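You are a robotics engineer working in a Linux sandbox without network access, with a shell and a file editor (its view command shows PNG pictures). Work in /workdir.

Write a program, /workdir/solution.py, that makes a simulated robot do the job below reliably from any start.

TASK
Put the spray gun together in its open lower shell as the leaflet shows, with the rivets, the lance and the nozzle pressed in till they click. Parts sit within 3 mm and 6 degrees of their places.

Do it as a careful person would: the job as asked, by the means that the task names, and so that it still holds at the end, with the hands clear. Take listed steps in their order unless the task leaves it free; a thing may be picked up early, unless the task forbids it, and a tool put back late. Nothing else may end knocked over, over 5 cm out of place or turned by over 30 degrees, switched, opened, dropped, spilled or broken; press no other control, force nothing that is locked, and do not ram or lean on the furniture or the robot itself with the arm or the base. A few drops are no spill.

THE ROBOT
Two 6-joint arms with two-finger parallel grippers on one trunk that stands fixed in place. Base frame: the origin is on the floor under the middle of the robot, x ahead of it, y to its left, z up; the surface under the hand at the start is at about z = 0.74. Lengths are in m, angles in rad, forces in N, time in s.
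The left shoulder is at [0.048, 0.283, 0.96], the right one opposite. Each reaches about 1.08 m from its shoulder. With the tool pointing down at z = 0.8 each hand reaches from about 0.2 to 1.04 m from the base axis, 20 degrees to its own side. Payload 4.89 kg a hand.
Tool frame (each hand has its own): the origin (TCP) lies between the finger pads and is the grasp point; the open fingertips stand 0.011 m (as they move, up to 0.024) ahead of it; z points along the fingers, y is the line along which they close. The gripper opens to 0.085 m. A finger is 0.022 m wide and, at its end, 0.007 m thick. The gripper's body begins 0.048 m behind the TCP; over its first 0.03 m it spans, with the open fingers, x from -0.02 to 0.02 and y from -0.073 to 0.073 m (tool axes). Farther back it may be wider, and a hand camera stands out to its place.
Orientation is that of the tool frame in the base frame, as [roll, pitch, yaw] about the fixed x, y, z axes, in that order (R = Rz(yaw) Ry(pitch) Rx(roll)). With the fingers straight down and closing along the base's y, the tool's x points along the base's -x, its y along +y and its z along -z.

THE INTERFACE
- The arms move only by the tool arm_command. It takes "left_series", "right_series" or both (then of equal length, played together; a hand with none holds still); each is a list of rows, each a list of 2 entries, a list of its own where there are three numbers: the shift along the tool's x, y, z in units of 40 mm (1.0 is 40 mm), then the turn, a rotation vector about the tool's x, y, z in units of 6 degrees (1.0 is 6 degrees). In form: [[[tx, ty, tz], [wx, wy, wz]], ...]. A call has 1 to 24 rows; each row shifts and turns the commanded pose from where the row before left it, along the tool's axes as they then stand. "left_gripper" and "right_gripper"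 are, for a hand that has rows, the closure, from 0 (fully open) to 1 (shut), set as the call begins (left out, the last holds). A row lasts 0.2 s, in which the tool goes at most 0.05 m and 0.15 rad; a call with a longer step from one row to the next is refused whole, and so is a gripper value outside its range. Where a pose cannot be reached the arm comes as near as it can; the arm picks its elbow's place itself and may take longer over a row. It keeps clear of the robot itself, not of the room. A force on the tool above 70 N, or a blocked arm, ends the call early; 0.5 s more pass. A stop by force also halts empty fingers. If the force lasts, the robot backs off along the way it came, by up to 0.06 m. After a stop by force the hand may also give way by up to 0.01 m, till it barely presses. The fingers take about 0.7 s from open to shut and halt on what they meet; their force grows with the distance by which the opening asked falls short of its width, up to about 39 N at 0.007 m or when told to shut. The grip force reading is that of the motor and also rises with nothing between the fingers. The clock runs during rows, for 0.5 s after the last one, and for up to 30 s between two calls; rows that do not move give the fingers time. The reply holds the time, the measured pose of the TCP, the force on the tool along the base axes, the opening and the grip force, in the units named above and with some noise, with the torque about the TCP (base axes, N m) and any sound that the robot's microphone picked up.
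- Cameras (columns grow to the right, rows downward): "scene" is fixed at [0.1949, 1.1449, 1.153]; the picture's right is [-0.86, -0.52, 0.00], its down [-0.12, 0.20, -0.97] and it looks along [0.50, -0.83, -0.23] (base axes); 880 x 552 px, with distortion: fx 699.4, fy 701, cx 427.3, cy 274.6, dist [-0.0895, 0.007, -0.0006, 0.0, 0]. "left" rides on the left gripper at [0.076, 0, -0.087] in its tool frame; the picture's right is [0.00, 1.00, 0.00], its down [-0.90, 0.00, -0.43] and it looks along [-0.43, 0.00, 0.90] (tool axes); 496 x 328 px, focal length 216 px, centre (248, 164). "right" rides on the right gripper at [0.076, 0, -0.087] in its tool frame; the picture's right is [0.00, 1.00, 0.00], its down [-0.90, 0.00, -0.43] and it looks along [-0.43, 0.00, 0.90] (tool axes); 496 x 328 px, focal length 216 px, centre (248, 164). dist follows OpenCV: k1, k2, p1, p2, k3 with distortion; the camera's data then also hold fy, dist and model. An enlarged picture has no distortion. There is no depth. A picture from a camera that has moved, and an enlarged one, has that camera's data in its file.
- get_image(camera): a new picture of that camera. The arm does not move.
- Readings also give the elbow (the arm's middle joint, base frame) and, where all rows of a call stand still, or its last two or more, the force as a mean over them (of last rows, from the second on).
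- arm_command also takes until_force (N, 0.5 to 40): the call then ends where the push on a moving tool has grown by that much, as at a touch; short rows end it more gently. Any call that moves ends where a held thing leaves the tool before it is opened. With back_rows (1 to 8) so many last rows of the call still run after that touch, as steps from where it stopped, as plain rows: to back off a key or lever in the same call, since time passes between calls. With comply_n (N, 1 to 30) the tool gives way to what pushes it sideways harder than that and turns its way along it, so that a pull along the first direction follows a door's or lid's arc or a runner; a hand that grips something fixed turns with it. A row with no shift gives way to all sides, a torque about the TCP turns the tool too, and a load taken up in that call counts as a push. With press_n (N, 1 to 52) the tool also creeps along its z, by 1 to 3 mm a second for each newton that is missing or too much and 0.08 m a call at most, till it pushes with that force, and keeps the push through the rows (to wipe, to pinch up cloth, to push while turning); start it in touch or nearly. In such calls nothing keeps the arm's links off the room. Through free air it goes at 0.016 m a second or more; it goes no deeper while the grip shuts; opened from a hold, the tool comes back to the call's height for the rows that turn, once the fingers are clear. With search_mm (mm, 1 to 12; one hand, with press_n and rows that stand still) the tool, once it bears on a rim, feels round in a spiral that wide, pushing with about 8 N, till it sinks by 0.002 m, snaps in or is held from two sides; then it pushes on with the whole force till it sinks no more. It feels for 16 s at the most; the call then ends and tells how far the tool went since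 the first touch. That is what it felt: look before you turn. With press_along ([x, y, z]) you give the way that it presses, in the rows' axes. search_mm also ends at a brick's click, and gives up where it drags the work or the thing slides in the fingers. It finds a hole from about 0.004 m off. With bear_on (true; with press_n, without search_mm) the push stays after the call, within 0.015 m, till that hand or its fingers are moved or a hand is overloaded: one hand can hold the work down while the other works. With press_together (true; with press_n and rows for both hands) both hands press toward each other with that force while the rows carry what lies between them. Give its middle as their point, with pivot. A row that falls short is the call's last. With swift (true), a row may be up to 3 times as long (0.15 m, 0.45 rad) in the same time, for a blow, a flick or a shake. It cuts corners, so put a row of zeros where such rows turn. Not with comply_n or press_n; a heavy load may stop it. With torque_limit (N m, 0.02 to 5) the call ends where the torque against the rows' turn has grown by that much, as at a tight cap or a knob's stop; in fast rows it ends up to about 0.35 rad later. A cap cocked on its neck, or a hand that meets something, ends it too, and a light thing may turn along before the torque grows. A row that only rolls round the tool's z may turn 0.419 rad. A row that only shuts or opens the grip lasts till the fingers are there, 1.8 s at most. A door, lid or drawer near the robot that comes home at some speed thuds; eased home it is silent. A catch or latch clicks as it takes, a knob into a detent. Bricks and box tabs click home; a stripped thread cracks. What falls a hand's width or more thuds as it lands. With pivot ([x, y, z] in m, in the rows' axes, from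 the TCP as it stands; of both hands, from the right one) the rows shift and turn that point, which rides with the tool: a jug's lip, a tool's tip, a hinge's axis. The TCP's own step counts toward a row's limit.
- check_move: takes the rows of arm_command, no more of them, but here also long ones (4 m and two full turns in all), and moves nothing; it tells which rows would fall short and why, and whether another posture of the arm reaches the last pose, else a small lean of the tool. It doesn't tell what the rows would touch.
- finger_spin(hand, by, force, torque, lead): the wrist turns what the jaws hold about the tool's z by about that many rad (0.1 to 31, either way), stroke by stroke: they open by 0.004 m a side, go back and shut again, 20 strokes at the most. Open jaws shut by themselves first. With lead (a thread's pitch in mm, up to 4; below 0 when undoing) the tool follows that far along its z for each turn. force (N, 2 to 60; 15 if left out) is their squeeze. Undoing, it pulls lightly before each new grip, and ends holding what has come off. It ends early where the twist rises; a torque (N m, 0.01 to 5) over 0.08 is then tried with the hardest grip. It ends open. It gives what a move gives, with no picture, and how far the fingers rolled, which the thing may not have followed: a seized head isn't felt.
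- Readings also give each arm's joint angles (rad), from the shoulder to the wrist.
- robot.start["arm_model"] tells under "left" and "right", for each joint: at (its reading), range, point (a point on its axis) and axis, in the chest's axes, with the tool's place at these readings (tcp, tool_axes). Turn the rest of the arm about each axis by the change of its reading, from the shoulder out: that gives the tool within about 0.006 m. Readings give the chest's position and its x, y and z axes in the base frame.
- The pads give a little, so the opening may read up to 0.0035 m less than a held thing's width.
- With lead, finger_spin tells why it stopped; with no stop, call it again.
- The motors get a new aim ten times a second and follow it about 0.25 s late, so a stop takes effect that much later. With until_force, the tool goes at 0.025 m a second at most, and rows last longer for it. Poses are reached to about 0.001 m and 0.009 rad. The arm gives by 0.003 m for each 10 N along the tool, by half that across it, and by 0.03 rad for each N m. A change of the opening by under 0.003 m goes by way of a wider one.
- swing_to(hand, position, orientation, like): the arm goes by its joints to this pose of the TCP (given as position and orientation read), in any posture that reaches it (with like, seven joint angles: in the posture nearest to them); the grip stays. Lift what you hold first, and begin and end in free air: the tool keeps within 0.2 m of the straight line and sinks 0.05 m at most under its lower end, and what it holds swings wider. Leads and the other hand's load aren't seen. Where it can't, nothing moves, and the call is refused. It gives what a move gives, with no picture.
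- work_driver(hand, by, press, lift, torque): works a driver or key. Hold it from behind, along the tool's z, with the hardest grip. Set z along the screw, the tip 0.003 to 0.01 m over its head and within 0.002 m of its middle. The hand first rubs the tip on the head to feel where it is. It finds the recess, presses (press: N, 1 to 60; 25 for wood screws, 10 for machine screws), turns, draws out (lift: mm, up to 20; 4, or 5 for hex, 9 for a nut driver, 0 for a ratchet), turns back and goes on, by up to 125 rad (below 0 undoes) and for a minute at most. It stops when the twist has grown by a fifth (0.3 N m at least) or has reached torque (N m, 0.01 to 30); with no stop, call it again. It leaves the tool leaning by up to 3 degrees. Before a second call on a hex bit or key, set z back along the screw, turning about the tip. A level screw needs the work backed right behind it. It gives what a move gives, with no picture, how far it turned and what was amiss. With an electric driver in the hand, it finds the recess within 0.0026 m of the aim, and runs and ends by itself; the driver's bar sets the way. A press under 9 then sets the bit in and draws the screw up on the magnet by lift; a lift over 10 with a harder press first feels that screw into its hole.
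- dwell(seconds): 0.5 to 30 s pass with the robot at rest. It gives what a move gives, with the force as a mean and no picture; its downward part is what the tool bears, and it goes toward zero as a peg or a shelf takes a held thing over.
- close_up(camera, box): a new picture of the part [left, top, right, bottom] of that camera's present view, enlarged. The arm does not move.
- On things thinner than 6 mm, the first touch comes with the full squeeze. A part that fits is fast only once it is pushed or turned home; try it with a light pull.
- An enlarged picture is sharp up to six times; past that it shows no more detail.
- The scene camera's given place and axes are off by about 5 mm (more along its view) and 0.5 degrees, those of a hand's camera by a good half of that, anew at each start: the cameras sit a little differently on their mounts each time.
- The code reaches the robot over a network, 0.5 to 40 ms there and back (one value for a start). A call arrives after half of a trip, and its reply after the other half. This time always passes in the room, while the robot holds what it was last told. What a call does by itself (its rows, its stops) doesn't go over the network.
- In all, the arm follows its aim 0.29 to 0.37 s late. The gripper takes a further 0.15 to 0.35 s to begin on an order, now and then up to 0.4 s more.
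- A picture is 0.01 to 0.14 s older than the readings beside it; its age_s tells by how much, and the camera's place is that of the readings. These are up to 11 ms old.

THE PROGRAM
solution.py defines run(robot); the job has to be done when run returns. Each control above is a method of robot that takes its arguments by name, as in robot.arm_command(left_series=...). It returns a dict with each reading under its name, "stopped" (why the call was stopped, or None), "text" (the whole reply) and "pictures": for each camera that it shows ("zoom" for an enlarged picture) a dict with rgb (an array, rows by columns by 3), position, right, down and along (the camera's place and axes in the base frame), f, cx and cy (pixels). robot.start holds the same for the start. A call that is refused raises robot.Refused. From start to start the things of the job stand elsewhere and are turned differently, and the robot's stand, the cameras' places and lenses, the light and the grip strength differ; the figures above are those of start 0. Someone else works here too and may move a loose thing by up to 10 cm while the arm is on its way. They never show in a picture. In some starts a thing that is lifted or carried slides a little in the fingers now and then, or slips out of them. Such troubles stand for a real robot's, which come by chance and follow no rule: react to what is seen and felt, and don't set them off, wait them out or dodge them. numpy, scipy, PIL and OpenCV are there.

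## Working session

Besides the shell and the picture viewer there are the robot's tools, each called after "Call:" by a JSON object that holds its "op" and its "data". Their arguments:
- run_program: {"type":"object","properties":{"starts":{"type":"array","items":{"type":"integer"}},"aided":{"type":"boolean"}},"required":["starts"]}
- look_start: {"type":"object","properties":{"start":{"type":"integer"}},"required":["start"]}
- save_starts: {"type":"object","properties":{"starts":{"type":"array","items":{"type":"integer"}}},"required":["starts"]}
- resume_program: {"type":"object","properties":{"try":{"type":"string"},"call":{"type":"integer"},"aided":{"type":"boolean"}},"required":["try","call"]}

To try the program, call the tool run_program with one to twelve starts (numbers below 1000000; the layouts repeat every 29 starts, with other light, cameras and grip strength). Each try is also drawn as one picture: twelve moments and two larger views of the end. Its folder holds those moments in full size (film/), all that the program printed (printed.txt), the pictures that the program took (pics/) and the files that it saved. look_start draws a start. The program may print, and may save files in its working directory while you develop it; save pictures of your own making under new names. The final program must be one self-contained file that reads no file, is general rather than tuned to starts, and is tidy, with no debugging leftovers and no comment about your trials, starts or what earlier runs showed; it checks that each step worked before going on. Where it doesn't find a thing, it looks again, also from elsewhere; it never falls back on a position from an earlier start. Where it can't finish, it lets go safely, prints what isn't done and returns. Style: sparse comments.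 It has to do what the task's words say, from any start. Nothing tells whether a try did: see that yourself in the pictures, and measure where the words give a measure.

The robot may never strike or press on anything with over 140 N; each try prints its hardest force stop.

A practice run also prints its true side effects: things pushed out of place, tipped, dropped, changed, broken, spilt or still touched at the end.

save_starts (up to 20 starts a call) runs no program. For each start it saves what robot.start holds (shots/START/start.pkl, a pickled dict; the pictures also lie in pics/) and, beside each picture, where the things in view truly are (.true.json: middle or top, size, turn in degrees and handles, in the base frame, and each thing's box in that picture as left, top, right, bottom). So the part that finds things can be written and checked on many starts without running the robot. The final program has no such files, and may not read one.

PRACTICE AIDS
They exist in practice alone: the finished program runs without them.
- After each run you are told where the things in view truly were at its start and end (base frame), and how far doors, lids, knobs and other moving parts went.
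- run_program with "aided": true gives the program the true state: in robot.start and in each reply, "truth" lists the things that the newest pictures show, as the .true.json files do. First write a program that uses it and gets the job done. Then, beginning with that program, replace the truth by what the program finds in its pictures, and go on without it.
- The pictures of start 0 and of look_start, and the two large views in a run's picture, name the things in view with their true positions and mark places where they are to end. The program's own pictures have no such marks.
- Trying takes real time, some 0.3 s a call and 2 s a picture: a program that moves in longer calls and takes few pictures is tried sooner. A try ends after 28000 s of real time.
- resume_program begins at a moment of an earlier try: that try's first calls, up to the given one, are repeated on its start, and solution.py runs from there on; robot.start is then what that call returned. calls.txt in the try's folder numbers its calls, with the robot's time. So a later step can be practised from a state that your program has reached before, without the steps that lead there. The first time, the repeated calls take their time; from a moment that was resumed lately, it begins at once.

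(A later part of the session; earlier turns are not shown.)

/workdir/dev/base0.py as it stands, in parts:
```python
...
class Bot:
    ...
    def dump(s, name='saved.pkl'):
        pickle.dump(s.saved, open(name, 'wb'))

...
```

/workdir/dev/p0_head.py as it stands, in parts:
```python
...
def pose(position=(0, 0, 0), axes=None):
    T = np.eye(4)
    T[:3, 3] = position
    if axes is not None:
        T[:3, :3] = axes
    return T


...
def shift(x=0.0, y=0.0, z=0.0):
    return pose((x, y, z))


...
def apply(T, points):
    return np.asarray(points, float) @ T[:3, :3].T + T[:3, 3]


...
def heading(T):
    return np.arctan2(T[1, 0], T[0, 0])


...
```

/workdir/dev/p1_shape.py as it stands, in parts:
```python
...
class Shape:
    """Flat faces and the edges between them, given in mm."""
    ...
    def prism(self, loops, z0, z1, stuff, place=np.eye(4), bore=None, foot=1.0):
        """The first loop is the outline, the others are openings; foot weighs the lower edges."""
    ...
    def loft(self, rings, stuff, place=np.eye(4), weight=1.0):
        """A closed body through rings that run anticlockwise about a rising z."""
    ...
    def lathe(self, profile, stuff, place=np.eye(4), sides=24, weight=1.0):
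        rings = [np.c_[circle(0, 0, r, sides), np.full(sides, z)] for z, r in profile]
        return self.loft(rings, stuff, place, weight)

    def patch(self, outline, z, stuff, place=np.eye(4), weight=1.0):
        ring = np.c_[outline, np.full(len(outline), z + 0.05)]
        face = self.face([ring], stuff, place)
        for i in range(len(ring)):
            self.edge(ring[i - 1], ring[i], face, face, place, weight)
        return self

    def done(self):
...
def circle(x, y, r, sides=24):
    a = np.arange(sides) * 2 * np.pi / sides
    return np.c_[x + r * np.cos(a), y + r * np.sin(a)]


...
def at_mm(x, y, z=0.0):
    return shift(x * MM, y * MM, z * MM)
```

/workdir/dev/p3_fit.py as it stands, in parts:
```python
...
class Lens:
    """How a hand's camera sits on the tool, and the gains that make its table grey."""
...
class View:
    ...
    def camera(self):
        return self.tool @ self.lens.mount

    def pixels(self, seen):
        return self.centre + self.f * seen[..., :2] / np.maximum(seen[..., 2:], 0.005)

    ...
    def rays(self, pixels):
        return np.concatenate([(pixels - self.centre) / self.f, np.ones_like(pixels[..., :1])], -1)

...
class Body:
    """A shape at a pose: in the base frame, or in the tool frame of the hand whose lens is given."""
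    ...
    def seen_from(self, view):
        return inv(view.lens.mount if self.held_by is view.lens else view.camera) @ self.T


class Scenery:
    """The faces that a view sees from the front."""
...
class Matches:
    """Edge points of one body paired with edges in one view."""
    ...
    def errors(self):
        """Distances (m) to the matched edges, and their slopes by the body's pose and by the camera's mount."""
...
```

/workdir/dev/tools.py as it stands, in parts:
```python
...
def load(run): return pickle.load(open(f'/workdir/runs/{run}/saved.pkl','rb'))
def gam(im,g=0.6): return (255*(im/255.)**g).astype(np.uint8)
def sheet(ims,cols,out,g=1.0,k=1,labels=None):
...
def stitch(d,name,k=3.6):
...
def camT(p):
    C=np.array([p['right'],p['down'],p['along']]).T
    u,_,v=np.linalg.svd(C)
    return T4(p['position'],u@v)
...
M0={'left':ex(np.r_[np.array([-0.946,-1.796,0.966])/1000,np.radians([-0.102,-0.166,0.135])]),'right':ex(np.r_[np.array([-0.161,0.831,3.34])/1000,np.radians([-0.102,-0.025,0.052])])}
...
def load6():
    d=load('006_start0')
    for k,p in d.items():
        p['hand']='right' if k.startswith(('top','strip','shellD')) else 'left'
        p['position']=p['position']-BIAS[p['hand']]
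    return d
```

View /workdir/pics/leaf_s.png

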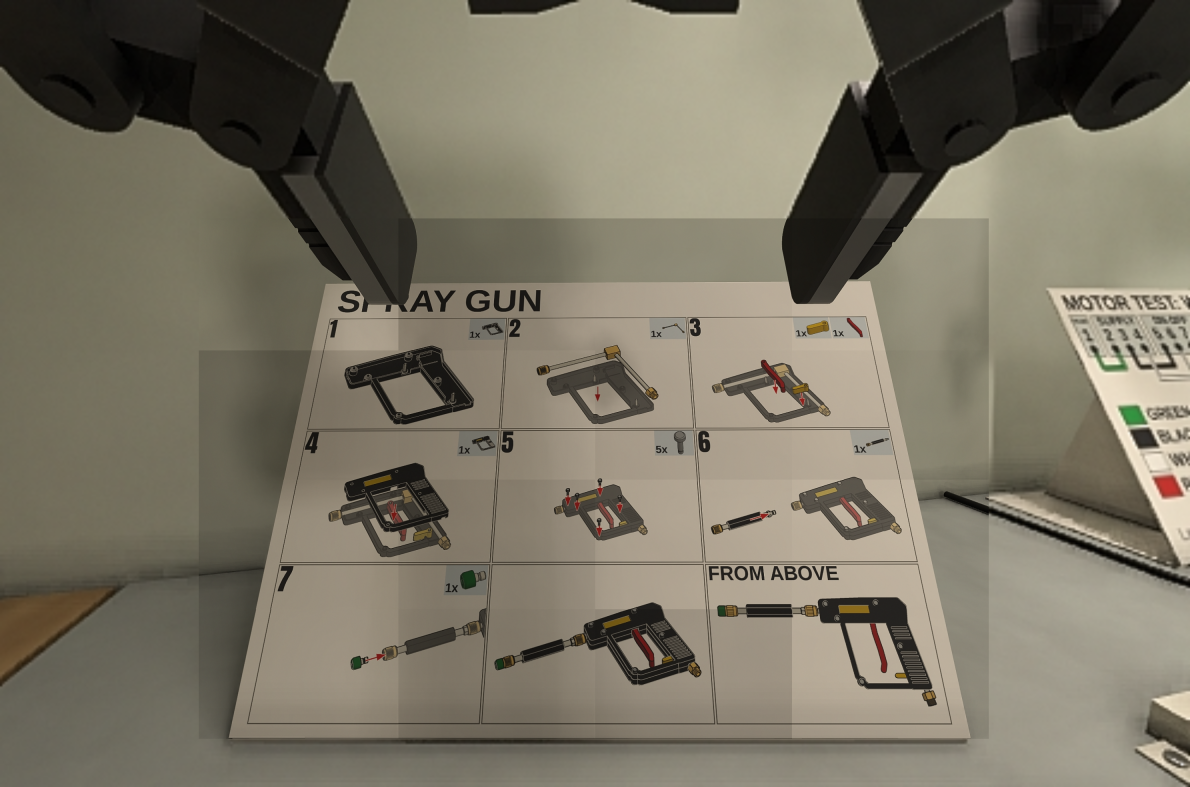

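View /workdir/start0/pics/000_scene.png

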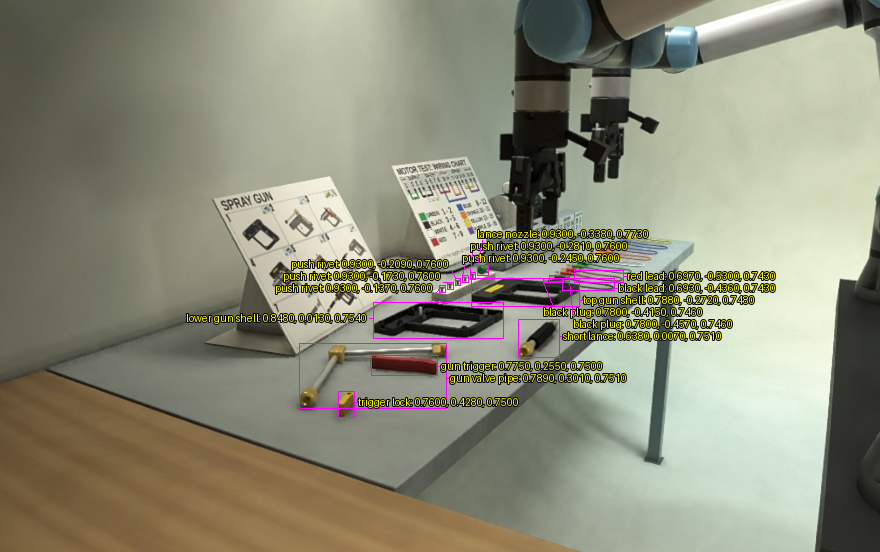

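```bash
cd /workdir; cat shots/0/pics/*scene.true.json | python3 -c "
import json,sys
d=json.load(sys.stdin)
for t in (d if isinstance(d,list) else d.get('things',d)): print(t)
"; python3 -c "
import pickle
s=pickle.load(open('shots/0/start.pkl','rb'))
print(s.keys()); print(s['arm_model'])
import sys; sys.path.insert(0,'dev')
from tools import *
d=load('006_start0'); print(list(d))
"
```

```text
{'name': 'lower gun shell', 'centre': [0.848, 0.013, 0.754], 'size': [0.213, 0.179, 0.028], 'yaw': -90.0, 'tilt': 0, 'foot_top_z': [0.74, 0.768], 'box': [373, 302, 503, 338]}
{'name': 'gun valve pipe', 'centre': [0.789, 0.301, 0.751], 'size': [0.022, 0.195, 0.247], 'yaw': 130.0, 'tilt': 90, 'foot_top_z': [0.74, 0.762], 'box': [299, 343, 446, 408]}
{'name': 'gun trigger', 'centre': [0.775, 0.255, 0.75], 'size': [0.023, 0.112, 0.02], 'yaw': -80.0, 'tilt': 0, 'foot_top_z': [0.74, 0.76], 'box': [371, 355, 437, 375]}
{'name': 'trigger lock', 'centre': [0.76, 0.428, 0.75], 'size': [0.044, 0.014, 0.02], 'yaw': -71.0, 'tilt': 0, 'foot_top_z': [0.74, 0.76], 'box': [338, 391, 354, 417]}
{'name': 'top gun shell', 'centre': [0.788, -0.272, 0.748], 'size': [0.213, 0.179, 0.016], 'yaw': -91.0, 'tilt': 0, 'foot_top_z': [0.74, 0.756], 'box': [471, 278, 579, 306]}
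{'name': 'push rivet', 'centre': [0.93, -0.137, 0.76], 'size': [0.013, 0.013, 0.032], 'yaw': 180.0, 'tilt': 0, 'foot_top_z': [0.744, 0.776], 'box': [439, 285, 445, 292]}
{'name': 'push rivet', 'centre': [0.93, -0.173, 0.76], 'size': [0.013, 0.013, 0.032], 'yaw': 180.0, 'tilt': 0, 'foot_top_z': [0.744, 0.776], 'box': [447, 282, 453, 289]}
{'name': 'push rivet', 'centre': [0.93, -0.209, 0.76], 'size': [0.013, 0.013, 0.032], 'yaw': 180.0, 'tilt': 0, 'foot_top_z': [0.744, 0.776], 'box': [455, 278, 460, 285]}
{'name': 'push rivet', 'centre': [0.93, -0.245, 0.76], 'size': [0.013, 0.013, 0.032], 'yaw': 180.0, 'tilt': 0, 'foot_top_z': [0.744, 0.776], 'box': [462, 275, 468, 282]}
{'name': 'push rivet', 'centre': [0.93, -0.281, 0.76], 'size': [0.013, 0.013, 0.032], 'yaw': 180.0, 'tilt': 0, 'foot_top_z': [0.744, 0.776], 'box': [470, 272, 475, 279]}
{'name': 'short lance', 'centre': [0.638, 0.007, 0.751], 'size': [0.023, 0.027, 0.191], 'yaw': 20.0, 'tilt': 90, 'foot_top_z': [0.74, 0.763], 'box': [518, 319, 559, 357]}
{'name': 'lance nozzle', 'centre': [0.93, -0.338, 0.773], 'size': [0.022, 0.022, 0.032], 'yaw': -167.0, 'tilt': 90, 'foot_top_z': [0.762, 0.784], 'box': [477, 265, 488, 275]}
{'name': 'black lead', 'centre': [0.693, -0.436, 0.743], 'corners': [[0.645, -0.453, 0.742], [0.757, -0.457, 0.746], [0.757, -0.415, 0.746], [0.642, -0.422, 0.742]], 'top_z': 0.746, 'box': [562, 278, 614, 290]}
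{'name': 'black plug', 'centre': [0.78, -0.415, 0.746], 'size': [0.011, 0.011, 0.051], 'yaw': -90.0, 'tilt': 90, 'foot_top_z': [0.74, 0.751], 'box': [543, 278, 563, 282]}
{'name': 'black plug', 'centre': [0.78, -0.457, 0.746], 'size': [0.011, 0.011, 0.051], 'yaw': -90.0, 'tilt': 90, 'foot_top_z': [0.74, 0.751], 'box': [549, 275, 569, 281]}
{'name': 'red lead', 'centre': [0.697, -0.53, 0.743], 'corners': [[0.647, -0.544, 0.742], [0.761, -0.551, 0.746], [0.761, -0.509, 0.746], [0.649, -0.513, 0.742]], 'top_z': 0.746, 'box': [574, 270, 623, 282]}
dict_keys(['stopped', 'text', 't', 'left_position', 'left_orientation', 'left_ft_force', 'left_moment', 'left_grip_width', 'left_gripper_force', 'left_joint angles', 'left_elbow', 'right_position', 'right_orientation', 'right_ft_force', 'right_moment', 'right_grip_width', 'right_gripper_force', 'right_joint angles', 'right_elbow', 'chest position', 'chest axes', 'pictures', 'arm_model'])
{'left': {'at': [0.08657, 0.10542, 0.0, 1.83312, 1.93871, 1.5708, 0.08604], 'range': [[-2.96706, 2.96706], [-1.65806, 1.95477], [0.0, 0.0], [0.03491, 2.86234], [-1.15192, 4.76475], [-2.96706, 2.96706], [-3.05433, 3.05433]], 'point': [[0.06, 0.42, 0.0], [0.0481, 0.2825, 0.0], [0.0481, 0.2825, 0.0], [0.104, 0.4092, 0.4226], [0.4684, 0.3776, 0.2817], [0.4574, 0.251, 0.2817], [0.557, 0.2424, 0.1817]], 'axis': [[0.0, 0.0, -1.0], [0.0864, 0.9963, 0.0], [0.0, 0.0, 0.0], [0.0864, 0.9963, 0.0], [-0.0864, -0.9963, 0.0], [0.9963, -0.0864, 0.0001], [-0.0001, 0.0001, 1.0]], 'slides': [False, False, False, False, False, False, False], 'tcp': [0.557, 0.2424, 0.0396], 'tool_axes': [[-1.0, 0.0005, -0.0001], [0.0005, 1.0, -0.0001], [0.0001, -0.0001, -1.0]]}, 'right': {'at': [0.09529, 0.20211, 0.0, 1.65283, 1.85494, 1.57115, 0.09582], 'range': [[-2.96706, 2.96706], [-1.65806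, 1.95477], [0.0, 0.0], [0.03491, 2.86234], [-1.15192, 4.76475], [-2.96706, 2.96706], [-3.05433, 3.05433]], 'point': [[0.06, -0.42, 0.0], [0.0469, -0.2826, 0.0], [0.0469, -0.2826, 0.0], [0.1443, -0.4049, 0.4163], [0.5189, -0.3691, 0.3065], [0.5068, -0.2427, 0.3065], [0.6063, -0.2332, 0.2065]], 'axis': [[0.0, 0.0, 1.0], [-0.0952, 0.9955, 0.0], [0.0, 0.0, 0.0], [-0.0952, 0.9955, 0.0], [0.0952, -0.9955, 0.0], [-0.9955, -0.0952, 0.0], [0.0001, -0.0003, -1.0]], 'slides': [False, False, False, False, False, False, False], 'tcp': [0.6063, -0.2332, 0.0644], 'tool_axes': [[-1.0, 0.0004, -0.0001], [0.0004, 1.0, -0.0003], [0.0001, -0.0003, -1.0]]}}
['shellA', 'shellA_0', 'shellA_1', 'shellA_2', 'shellA_3', 'shellA_4', 'shellA_5', 'shellB', 'shellB_0', 'shellB_1', 'shellB_2', 'shellB_3', 'shellB_4', 'shellB_5', 'shellC', 'shellC_0', 'shellC_1', 'shellC_2', 'shellC_3', 'shellC_4', 'shellC_5', 'pipeA', 'pipeA_0', 'pipeA_1', 'pipeA_2', 'pipeA_3', 'pipeA_4', 'pipeB', 'pipeB_0', 'pipeB_1', 'pipeB_2', 'pipeB_3', 'pipeB_4', 'pipeC', 'pipeC_0', 'pipeC_1', 'pipeC_2', 'pipeC_3', 'pipeC_4', 'lanceA', 'lanceA_0', 'lanceA_1', 'lanceA_2', 'lanceB', 'lanceB_0', 'lanceB_1', 'lanceB_2', 'topA', 'topA_0', 'topA_1', 'topA_2', 'topA_3', 'topA_4', 'topA_5', 'topB', 'topB_0', 'topB_1', 'topB_2', 'topB_3', 'topB_4', 'topB_5', 'topB_6', 'topB_7', 'topB_8', 'topB_9', 'topC', 'topC_0', 'topC_1', 'topC_2', 'topC_3', 'topC_4', 'topC_5', 'topC_6', 'topC_7', 'topC_8', 'topC_9', 'stripA', 'stripA_0', 'stripA_1', 'stripA_2', 'stripA_3', 'stripB', 'stripB_0', 'stripB_1', 'stripB_2', 'stripB_3', 'shellD', 'shellD_0', 'shellD_1', 'shellD_2', 'shellD_3', 'shellD_4', 'shellD_5']
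```

```bash
cd /workdir; cat > /tmp/a.py <<'E'
import sys; sys.path.insert(0,'dev')
from tools import *
d=load6()
sheet([stitch(d,'shellB')],1,'s1.png',g=0.55)
sheet([stitch(d,'shellC')],1,'s2.png',g=0.55)
sheet([d['pipeA'+s]['rgb'] for s in ['','_0','_1','_2','_3','_4']]+[d['pipeB'+s]['rgb'] for s in ['_2','_3','_4']],3,'s3.png',g=0.8)
E
python3 /tmp/a.py
```

```text
(no output)
```

View /workdir/pics/s1.png

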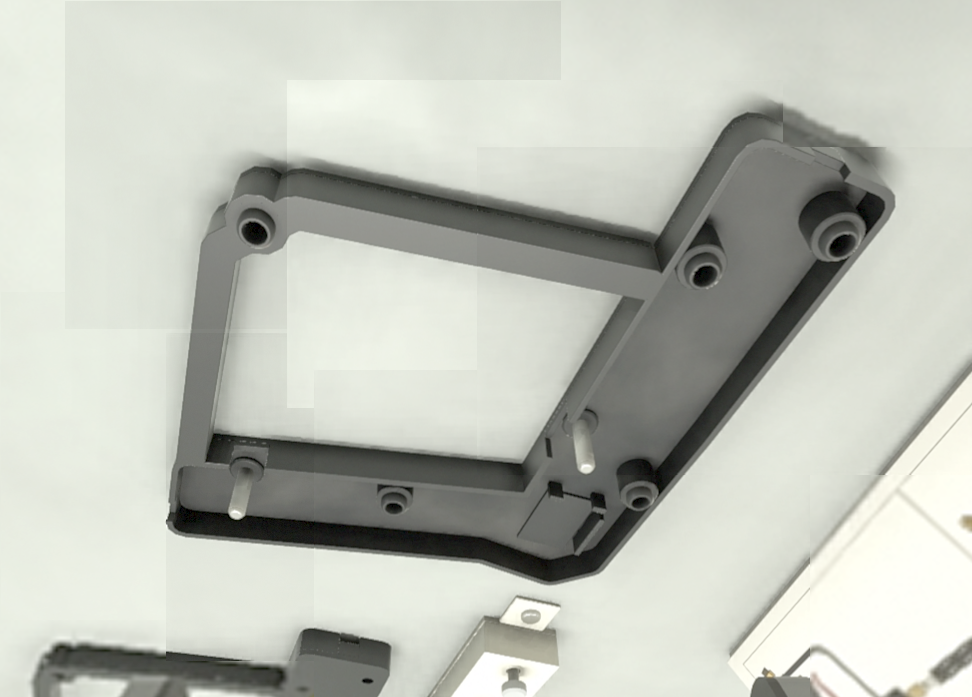

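View /workdir/pics/s3.png

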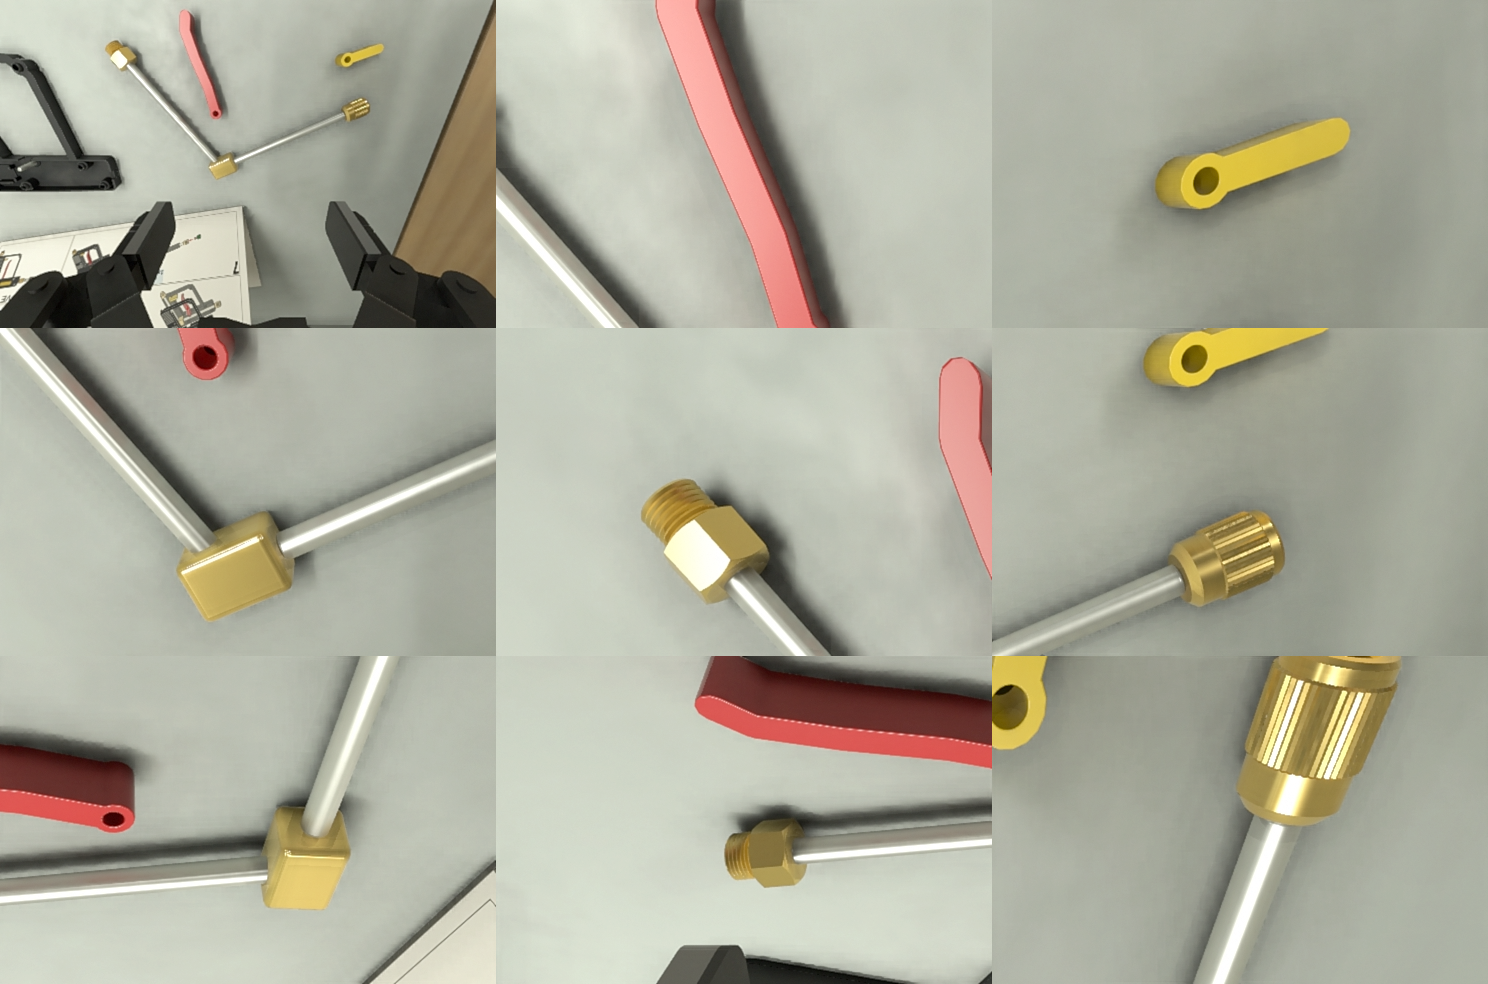

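```bash
cd /workdir; cat > dev/p2_parts.py <<'E'

# The gun's frame: origin in the middle of the lower shell's underside, x toward the handle, y toward the top.
SHELL_HEIGHT = 16
OUTLINE = [(-106.5, 43), (-106.5, 80), (-104.8, 83.8), (-100.5, 85.6), (-10, 89), (68, 89.5), (71, 88), (84, 74.5),
           (85.5, 71), (81.5, 37), (107, -81), (105.8, -86.3), (101, -88.7), (65, -89), (-27, -88.8), (-30, -88),
           (-34, -83.3), (-38, -83.7), (-44, -81.2), (-46.7, -75), (-46, -72), (-49.7, -67), (-64.5, 37),
           (-100.5, 37), (-104.8, 38.8)]
GUARD = [(-54.5, 37), (34.5, 37.3), (60.5, -78.3), (-25, -78.8), (-29, -74), (-31, -69), (-36, -66), (-40, -63.5)]
HOLES = [(-91, 76.5), (-69.8, 46.7), (20, 79.3), (56.3, -7.2), (-38, -75)]
TRIGGER_PIN, LOCK_PIN = (4, 46), (70, -63)
LABEL = (-63.5, 3.3, 56.5, 74.2)
TRIGGER_BAR = [(-4.6, -5.0), (-2.4, -31.0), (3.7, -62.5), (6.9, -87.4), (2.9, -98.8), (3.2, -102.4), (6.3, -105.0),
               (10.0, -104.6), (12.5, -101.8), (16.9, -88.2), (13.6, -61.0), (7.6, -29.8), (5.3, -4.3)]
DIM = dict(hole=3.1, pin=3.0, pin_top=28, spigot=20, hub=6.8, bore=3.5, lock_len=32.8, lock_w=4.4, height=20,
           block=32, bw=11, bh=11, tube=5.4, barrel=150, cl=28, cr=10.6, kr=11, hx=22.6, slant=12.4, hlen=159, hexl=15,
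           hexr=12.7, thr=9.4, thl=10, l0=-96, l1=-68, lt=6.2, s0=-50, s1=52, sr=13.3, n0=71, n1=80, nr=9, plug=5.5,
           l2=95.5, cap=11, cap0=-16.3, cap1=1, nplug=5.5, nend=16, head=6.3, shank=2.8, headh=6)


def lower_shell():
    s = Shape().prism([OUTLINE, GUARD], 0, SHELL_HEIGHT, BLACK, foot=0.3)
    for x, y in HOLES:
        s.lathe([(SHELL_HEIGHT, 4.9), (DIM['spigot'], 4.5)], BLACK, at_mm(x, y), 8, 0)
        s.patch(circle(x, y, DIM['hole'], 16), DIM['spigot'], HOLE, weight=0.5)
    for x, y in (TRIGGER_PIN, LOCK_PIN):
        s.lathe([(SHELL_HEIGHT, DIM['pin']), (DIM['pin_top'] - 1.5, DIM['pin']), (DIM['pin_top'], 2)], STEEL, at_mm(x, y), 16)
    return s.done()


def top_shell():
    s = Shape().prism([OUTLINE, GUARD], 0, SHELL_HEIGHT, BLACK, foot=0.3)
    for x, y in HOLES:
        s.patch(circle(x, y, DIM['hole'], 16), SHELL_HEIGHT, HOLE)
    return s.patch(box(*LABEL), SHELL_HEIGHT, YELLOW).done()


def lever(outline, stuff):
    s = Shape().prism([outline], 0, DIM['height'], stuff, foot=0.5)
    return s.patch(circle(0, 0, DIM['bore'], 16), DIM['height'], HOLE, weight=0.5).done()


def trigger():
    return lever(arc(0, 0, DIM['hub'], -20, 210, 12) + TRIGGER_BAR, RED)


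def lock():
    return lever(arc(0, 0, DIM['hub'], -139, 139, 14) + arc(-DIM['lock_len'], 0, DIM['lock_w'], 90, 270, 7), YELLOW)


def coupler(s, mouth):
    """The brass socket, with its mouth at this x and open toward -x."""
    D = DIM
    return s.lathe([(0, D['cr'] - 1.5), (1.5, D['cr']), (4, D['kr']), (18, D['kr']), (19, D['cr'] - 0.3),
                    (D['cl'] - 3.5, D['cr'] - 0.3), (D['cl'], 6.5)], YELLOW, at_mm(mouth, 0) @ ALONG_X)


def pipe():
    D = DIM
    s = Shape()
    rings = [np.c_[arc(D['block'] - 2, D['bw'] - 2, r, 0, 90, 3) + arc(2, D['bw'] - 2, r, 90, 180, 3)
                   + arc(2, 2 - D['bw'], r, 180, 270, 3) + arc(D['block'] - 2, 2 - D['bw'], r, 270, 360, 3), [z] * 12]
             for z, r in ((-D['bh'], 0.6), (1.4 - D['bh'], 2), (D['bh'] - 1.4, 2), (D['bh'], 0.6))]
    s.loft(rings, YELLOW)
    s.lathe([(-D['barrel'], D['tube']), (0, D['tube'])], STEEL, ALONG_X, weight=0.3)
    coupler(s, -D['barrel'] - D['cl'])
    down = at_mm(D['hx'], 0) @ rz((D['slant'] - 90) * DEG) @ ALONG_X
    s.lathe([(9, D['tube']), (D['hlen'], D['tube'])], STEEL, down, weight=0.3)
    a, b = D['hlen'], D['hlen'] + D['hexl']
    s.lathe([(a, D['hexr'] - 1.5), (a + 1, D['hexr']), (b - 1, D['hexr']), (b, D['hexr'] - 1.5)], YELLOW, down @ rz(np.pi / 6), 6)
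    return s.lathe([(b, D['thr']), (b + D['thl'] - 1, D['thr']), (b + D['thl'], D['thr'] - 1)], YELLOW, down).done()


def lance():
    D = DIM
    s = coupler(Shape(), D['l0'])
    s.lathe([(D['l0'] + D['cl'], D['lt']), (D['n0'], D['lt'])], STEEL, ALONG_X, weight=0.3)
    s.lathe([(D['s0'], D['sr'] - 2), (D['s0'] + 2, D['sr']), (D['s1'] - 2, D['sr']), (D['s1'], D['sr'] - 2)], BLACK, ALONG_X @ rz(np.pi / 6), 6)
    s.lathe([(D['n0'], D['nr']), (D['n1'], D['nr'])], STEEL, ALONG_X @ rz(np.pi / 6), 6, 0.3)
    return s.lathe([(D['n1'], D['plug']), (D['l2'] - 1.5, D['plug']), (D['l2'], D['plug'] - 1.5)], STEEL, ALONG_X, weight=0.3).done()


def nozzle():
    D = DIM
    s = Shape().lathe([(D['cap0'], D['cap'] - 2.5), (D['cap0'] + 2.5, D['cap']), (D['cap1'] - 1.5, D['cap']), (D['cap1'], D['cap'] - 1.5)], GREEN, ALONG_X)
    return s.lathe([(D['cap1'], D['nplug']), (D['nend'] - 1.5, D['nplug']), (D['nend'], D['nplug'] - 1.5)], STEEL, ALONG_X, weight=0.3).done()


def rivet():
    D = DIM
    s = Shape().lathe([(0, D['head']), (D['headh'] - 1.3, D['head']), (D['headh'], D['head'] - 1.3)], GREY)
    return s.lathe([(-26, 1.8), (-24, D['shank']), (0, D['shank'])], GREY).done()


def finger_shape(opening):
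    """A little more than the fingers and their links hide."""
    w = opening / MM / 2
    tip = finger_reach(opening) / MM
    s = Shape()
    for side in (1, -1):
        s.prism([box(-12, 12, side * (w - 0.5), side * (w + 11))], tip - 40, tip + 1, FINGER)
        s.prism([box(-21, 21, side * (w + 3), side * 80)], -70, tip - 36, FINGER)
    return s.done()


def finger_reach(opening):
    """How far the fingertips stand ahead of the TCP."""
    lean = np.arcsin(opening / 0.114 - np.sin(6 * DEG))
    return 0.024 - 0.057 * max(np.cos(6 * DEG) - np.cos(lean), 0)
E
cat > dev/lib.py <<'E'
import sys, pickle
sys.path.insert(0,'/workdir/dev')
import tools as tl
for f in ('p0_head','p1_shape','p2_parts','p3_fit'):
    exec(compile(open(f'/workdir/dev/{f}.py').read(), f, 'exec'))
def views6(d,names,lenses):
    out=[]
    for n in names:
        p=d[n]; out.append(View(p, tl.camT(p)@inv(CAMERA), 0.085, lenses[p['hand']])); out[-1].name=n
    return out
def lenses0():
    L={h:Lens() for h in ('left','right')}
    for h in L: L[h].mount=CAMERA@tl.M0[h]
    return L
def overlay(view,bodies,k=2,others=(),g=0.7,reach=1.0,spacing=5,fingers=True):
    im=cv2.resize(tl.gam(view.rgb,g),None,fx=k,fy=k,interpolation=cv2.INTER_CUBIC)
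    sc=Scenery(view,list(bodies)+list(others)+([Body(finger_shape(view.opening),np.eye(4),view.lens)] if fingers else []))
    for b in bodies:
        m=Matches(view,b,sc,reach*MM,spacing)
        if not m.count: continue
        px=view.pixels(apply(b.seen_from(view),m.points)); e=m.errors()[0]
        for p,t,ee,tr in zip(px,m.target,e,m.trust):
            ok=abs(ee)<0.2*MM+0.7*m.pixel and tr>0.2
            cv2.circle(im,tuple(np.int32(((p+.5)*k-.5)*16)),18,(0,255,0) if ok else (255,0,255),-1,cv2.LINE_AA,4)
    return im
FLAT=np.array([20*MM,20*MM,1e-5,1e-5,1e-5,0.3])
FREE=np.array([20*MM]*3+[0.3]*3)
def fmt(T):
    return '%8.2f %8.2f %8.2f  yaw %7.2f tilt %.2f %.2f'%(*(T[:3,3]*1000),heading(T)/DEG,*(T[2,:2]/DEG))
E
cat > /tmp/a.py <<'E'
exec(open('/workdir/dev/lib.py').read())
import time
d=tl.load6(); L=lenses0()
def grp(*g): return views6(d,[k for k in d if k.startswith(g)],L)
sh=Body(lower_shell(),shift(.848,.013,.74)@rz(-90*DEG))
V=grp('shellA','shellB','shellC','shellD')
t=time.time(); print(fit(V,[(sh,FLAT)]),fmt(sh.T),time.time()-t)
tl.sheet([overlay(v,[sh],k=1.5) for v in V if v.name in('shellA','shellB_0','shellB_1','shellB_2','shellB_4','shellC_3')],2,'s1.png')
tp=Body(top_shell(),shift(.788,-.272,.74)@rz(-91*DEG))
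V=grp('top'); print(fit(V,[(tp,FLAT)]),fmt(tp.T))
tr=Body(trigger(),shift(.775,.255,.74)@rz(-80*DEG)@at_mm(-4.8,49.2))
lk=Body(lock(),shift(.76,.428,.74)@rz(-71*DEG)@at_mm(15.3,0))
V=grp('pipe')
import json
v=V[0]
def ground(v,px,z):
    r=v.camera[:3,:3]@v.rays(np.array(px,float)); return v.camera[:3,3]+r*(z-v.camera[2,3])/r[2]
pb=ground(v,(233,160),.751)
pp=Body(pipe(),pose(pb)@rz(-65.15*DEG))
print(fit(V,[(tr,FLAT),(lk,FLAT),(pp,FLAT)],reach=(8,4,2,1,.6)),fmt(tr.T),fmt(lk.T),fmt(pp.T),sep='\n')
tl.sheet([overlay(v,[tr,lk,pp],k=1.5) for v in V if v.name in('pipeA','pipeA_0','pipeA_1','pipeA_2','pipeA_3','pipeA_4')],2,'s2.png')
la=Body(lance(),shift(.638,.007,.7515)@rz(-85.7*DEG))
V=grp('lance'); print(fit(V,[(la,FLAT)],reach=(8,4,2,1,.6)),fmt(la.T))
pickle.dump(dict(sh=sh.T,tp=tp.T,tr=tr.T,lk=lk.T,pp=pp.T,la=la.T),open('dev/poses0.pkl','wb'))
E
python3 /tmp/a.py
```

```text
[np.float64(0.8095560253699788)]   847.34    13.43   740.00  yaw  -90.26 tilt 0.00 -0.00 0.8693375587463379
[np.float64(0.8817779520501902)]   788.25  -271.91   740.00  yaw  -90.87 tilt -0.00 -0.00
[np.float64(0.7359131025118805), np.float64(0.6856287425149701), np.float64(0.44026415849509704)]
  822.13   268.09   740.00  yaw  -80.21 tilt 0.00 0.00
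  764.29   413.35   740.00  yaw  -69.85 tilt 0.00 -0.00
  887.56   289.61   751.00  yaw  -65.09 tilt -0.00 0.00
[np.float64(0.7114568599717115)]   638.02     7.13   751.50  yaw  -85.65 tilt 0.00 -0.00
```

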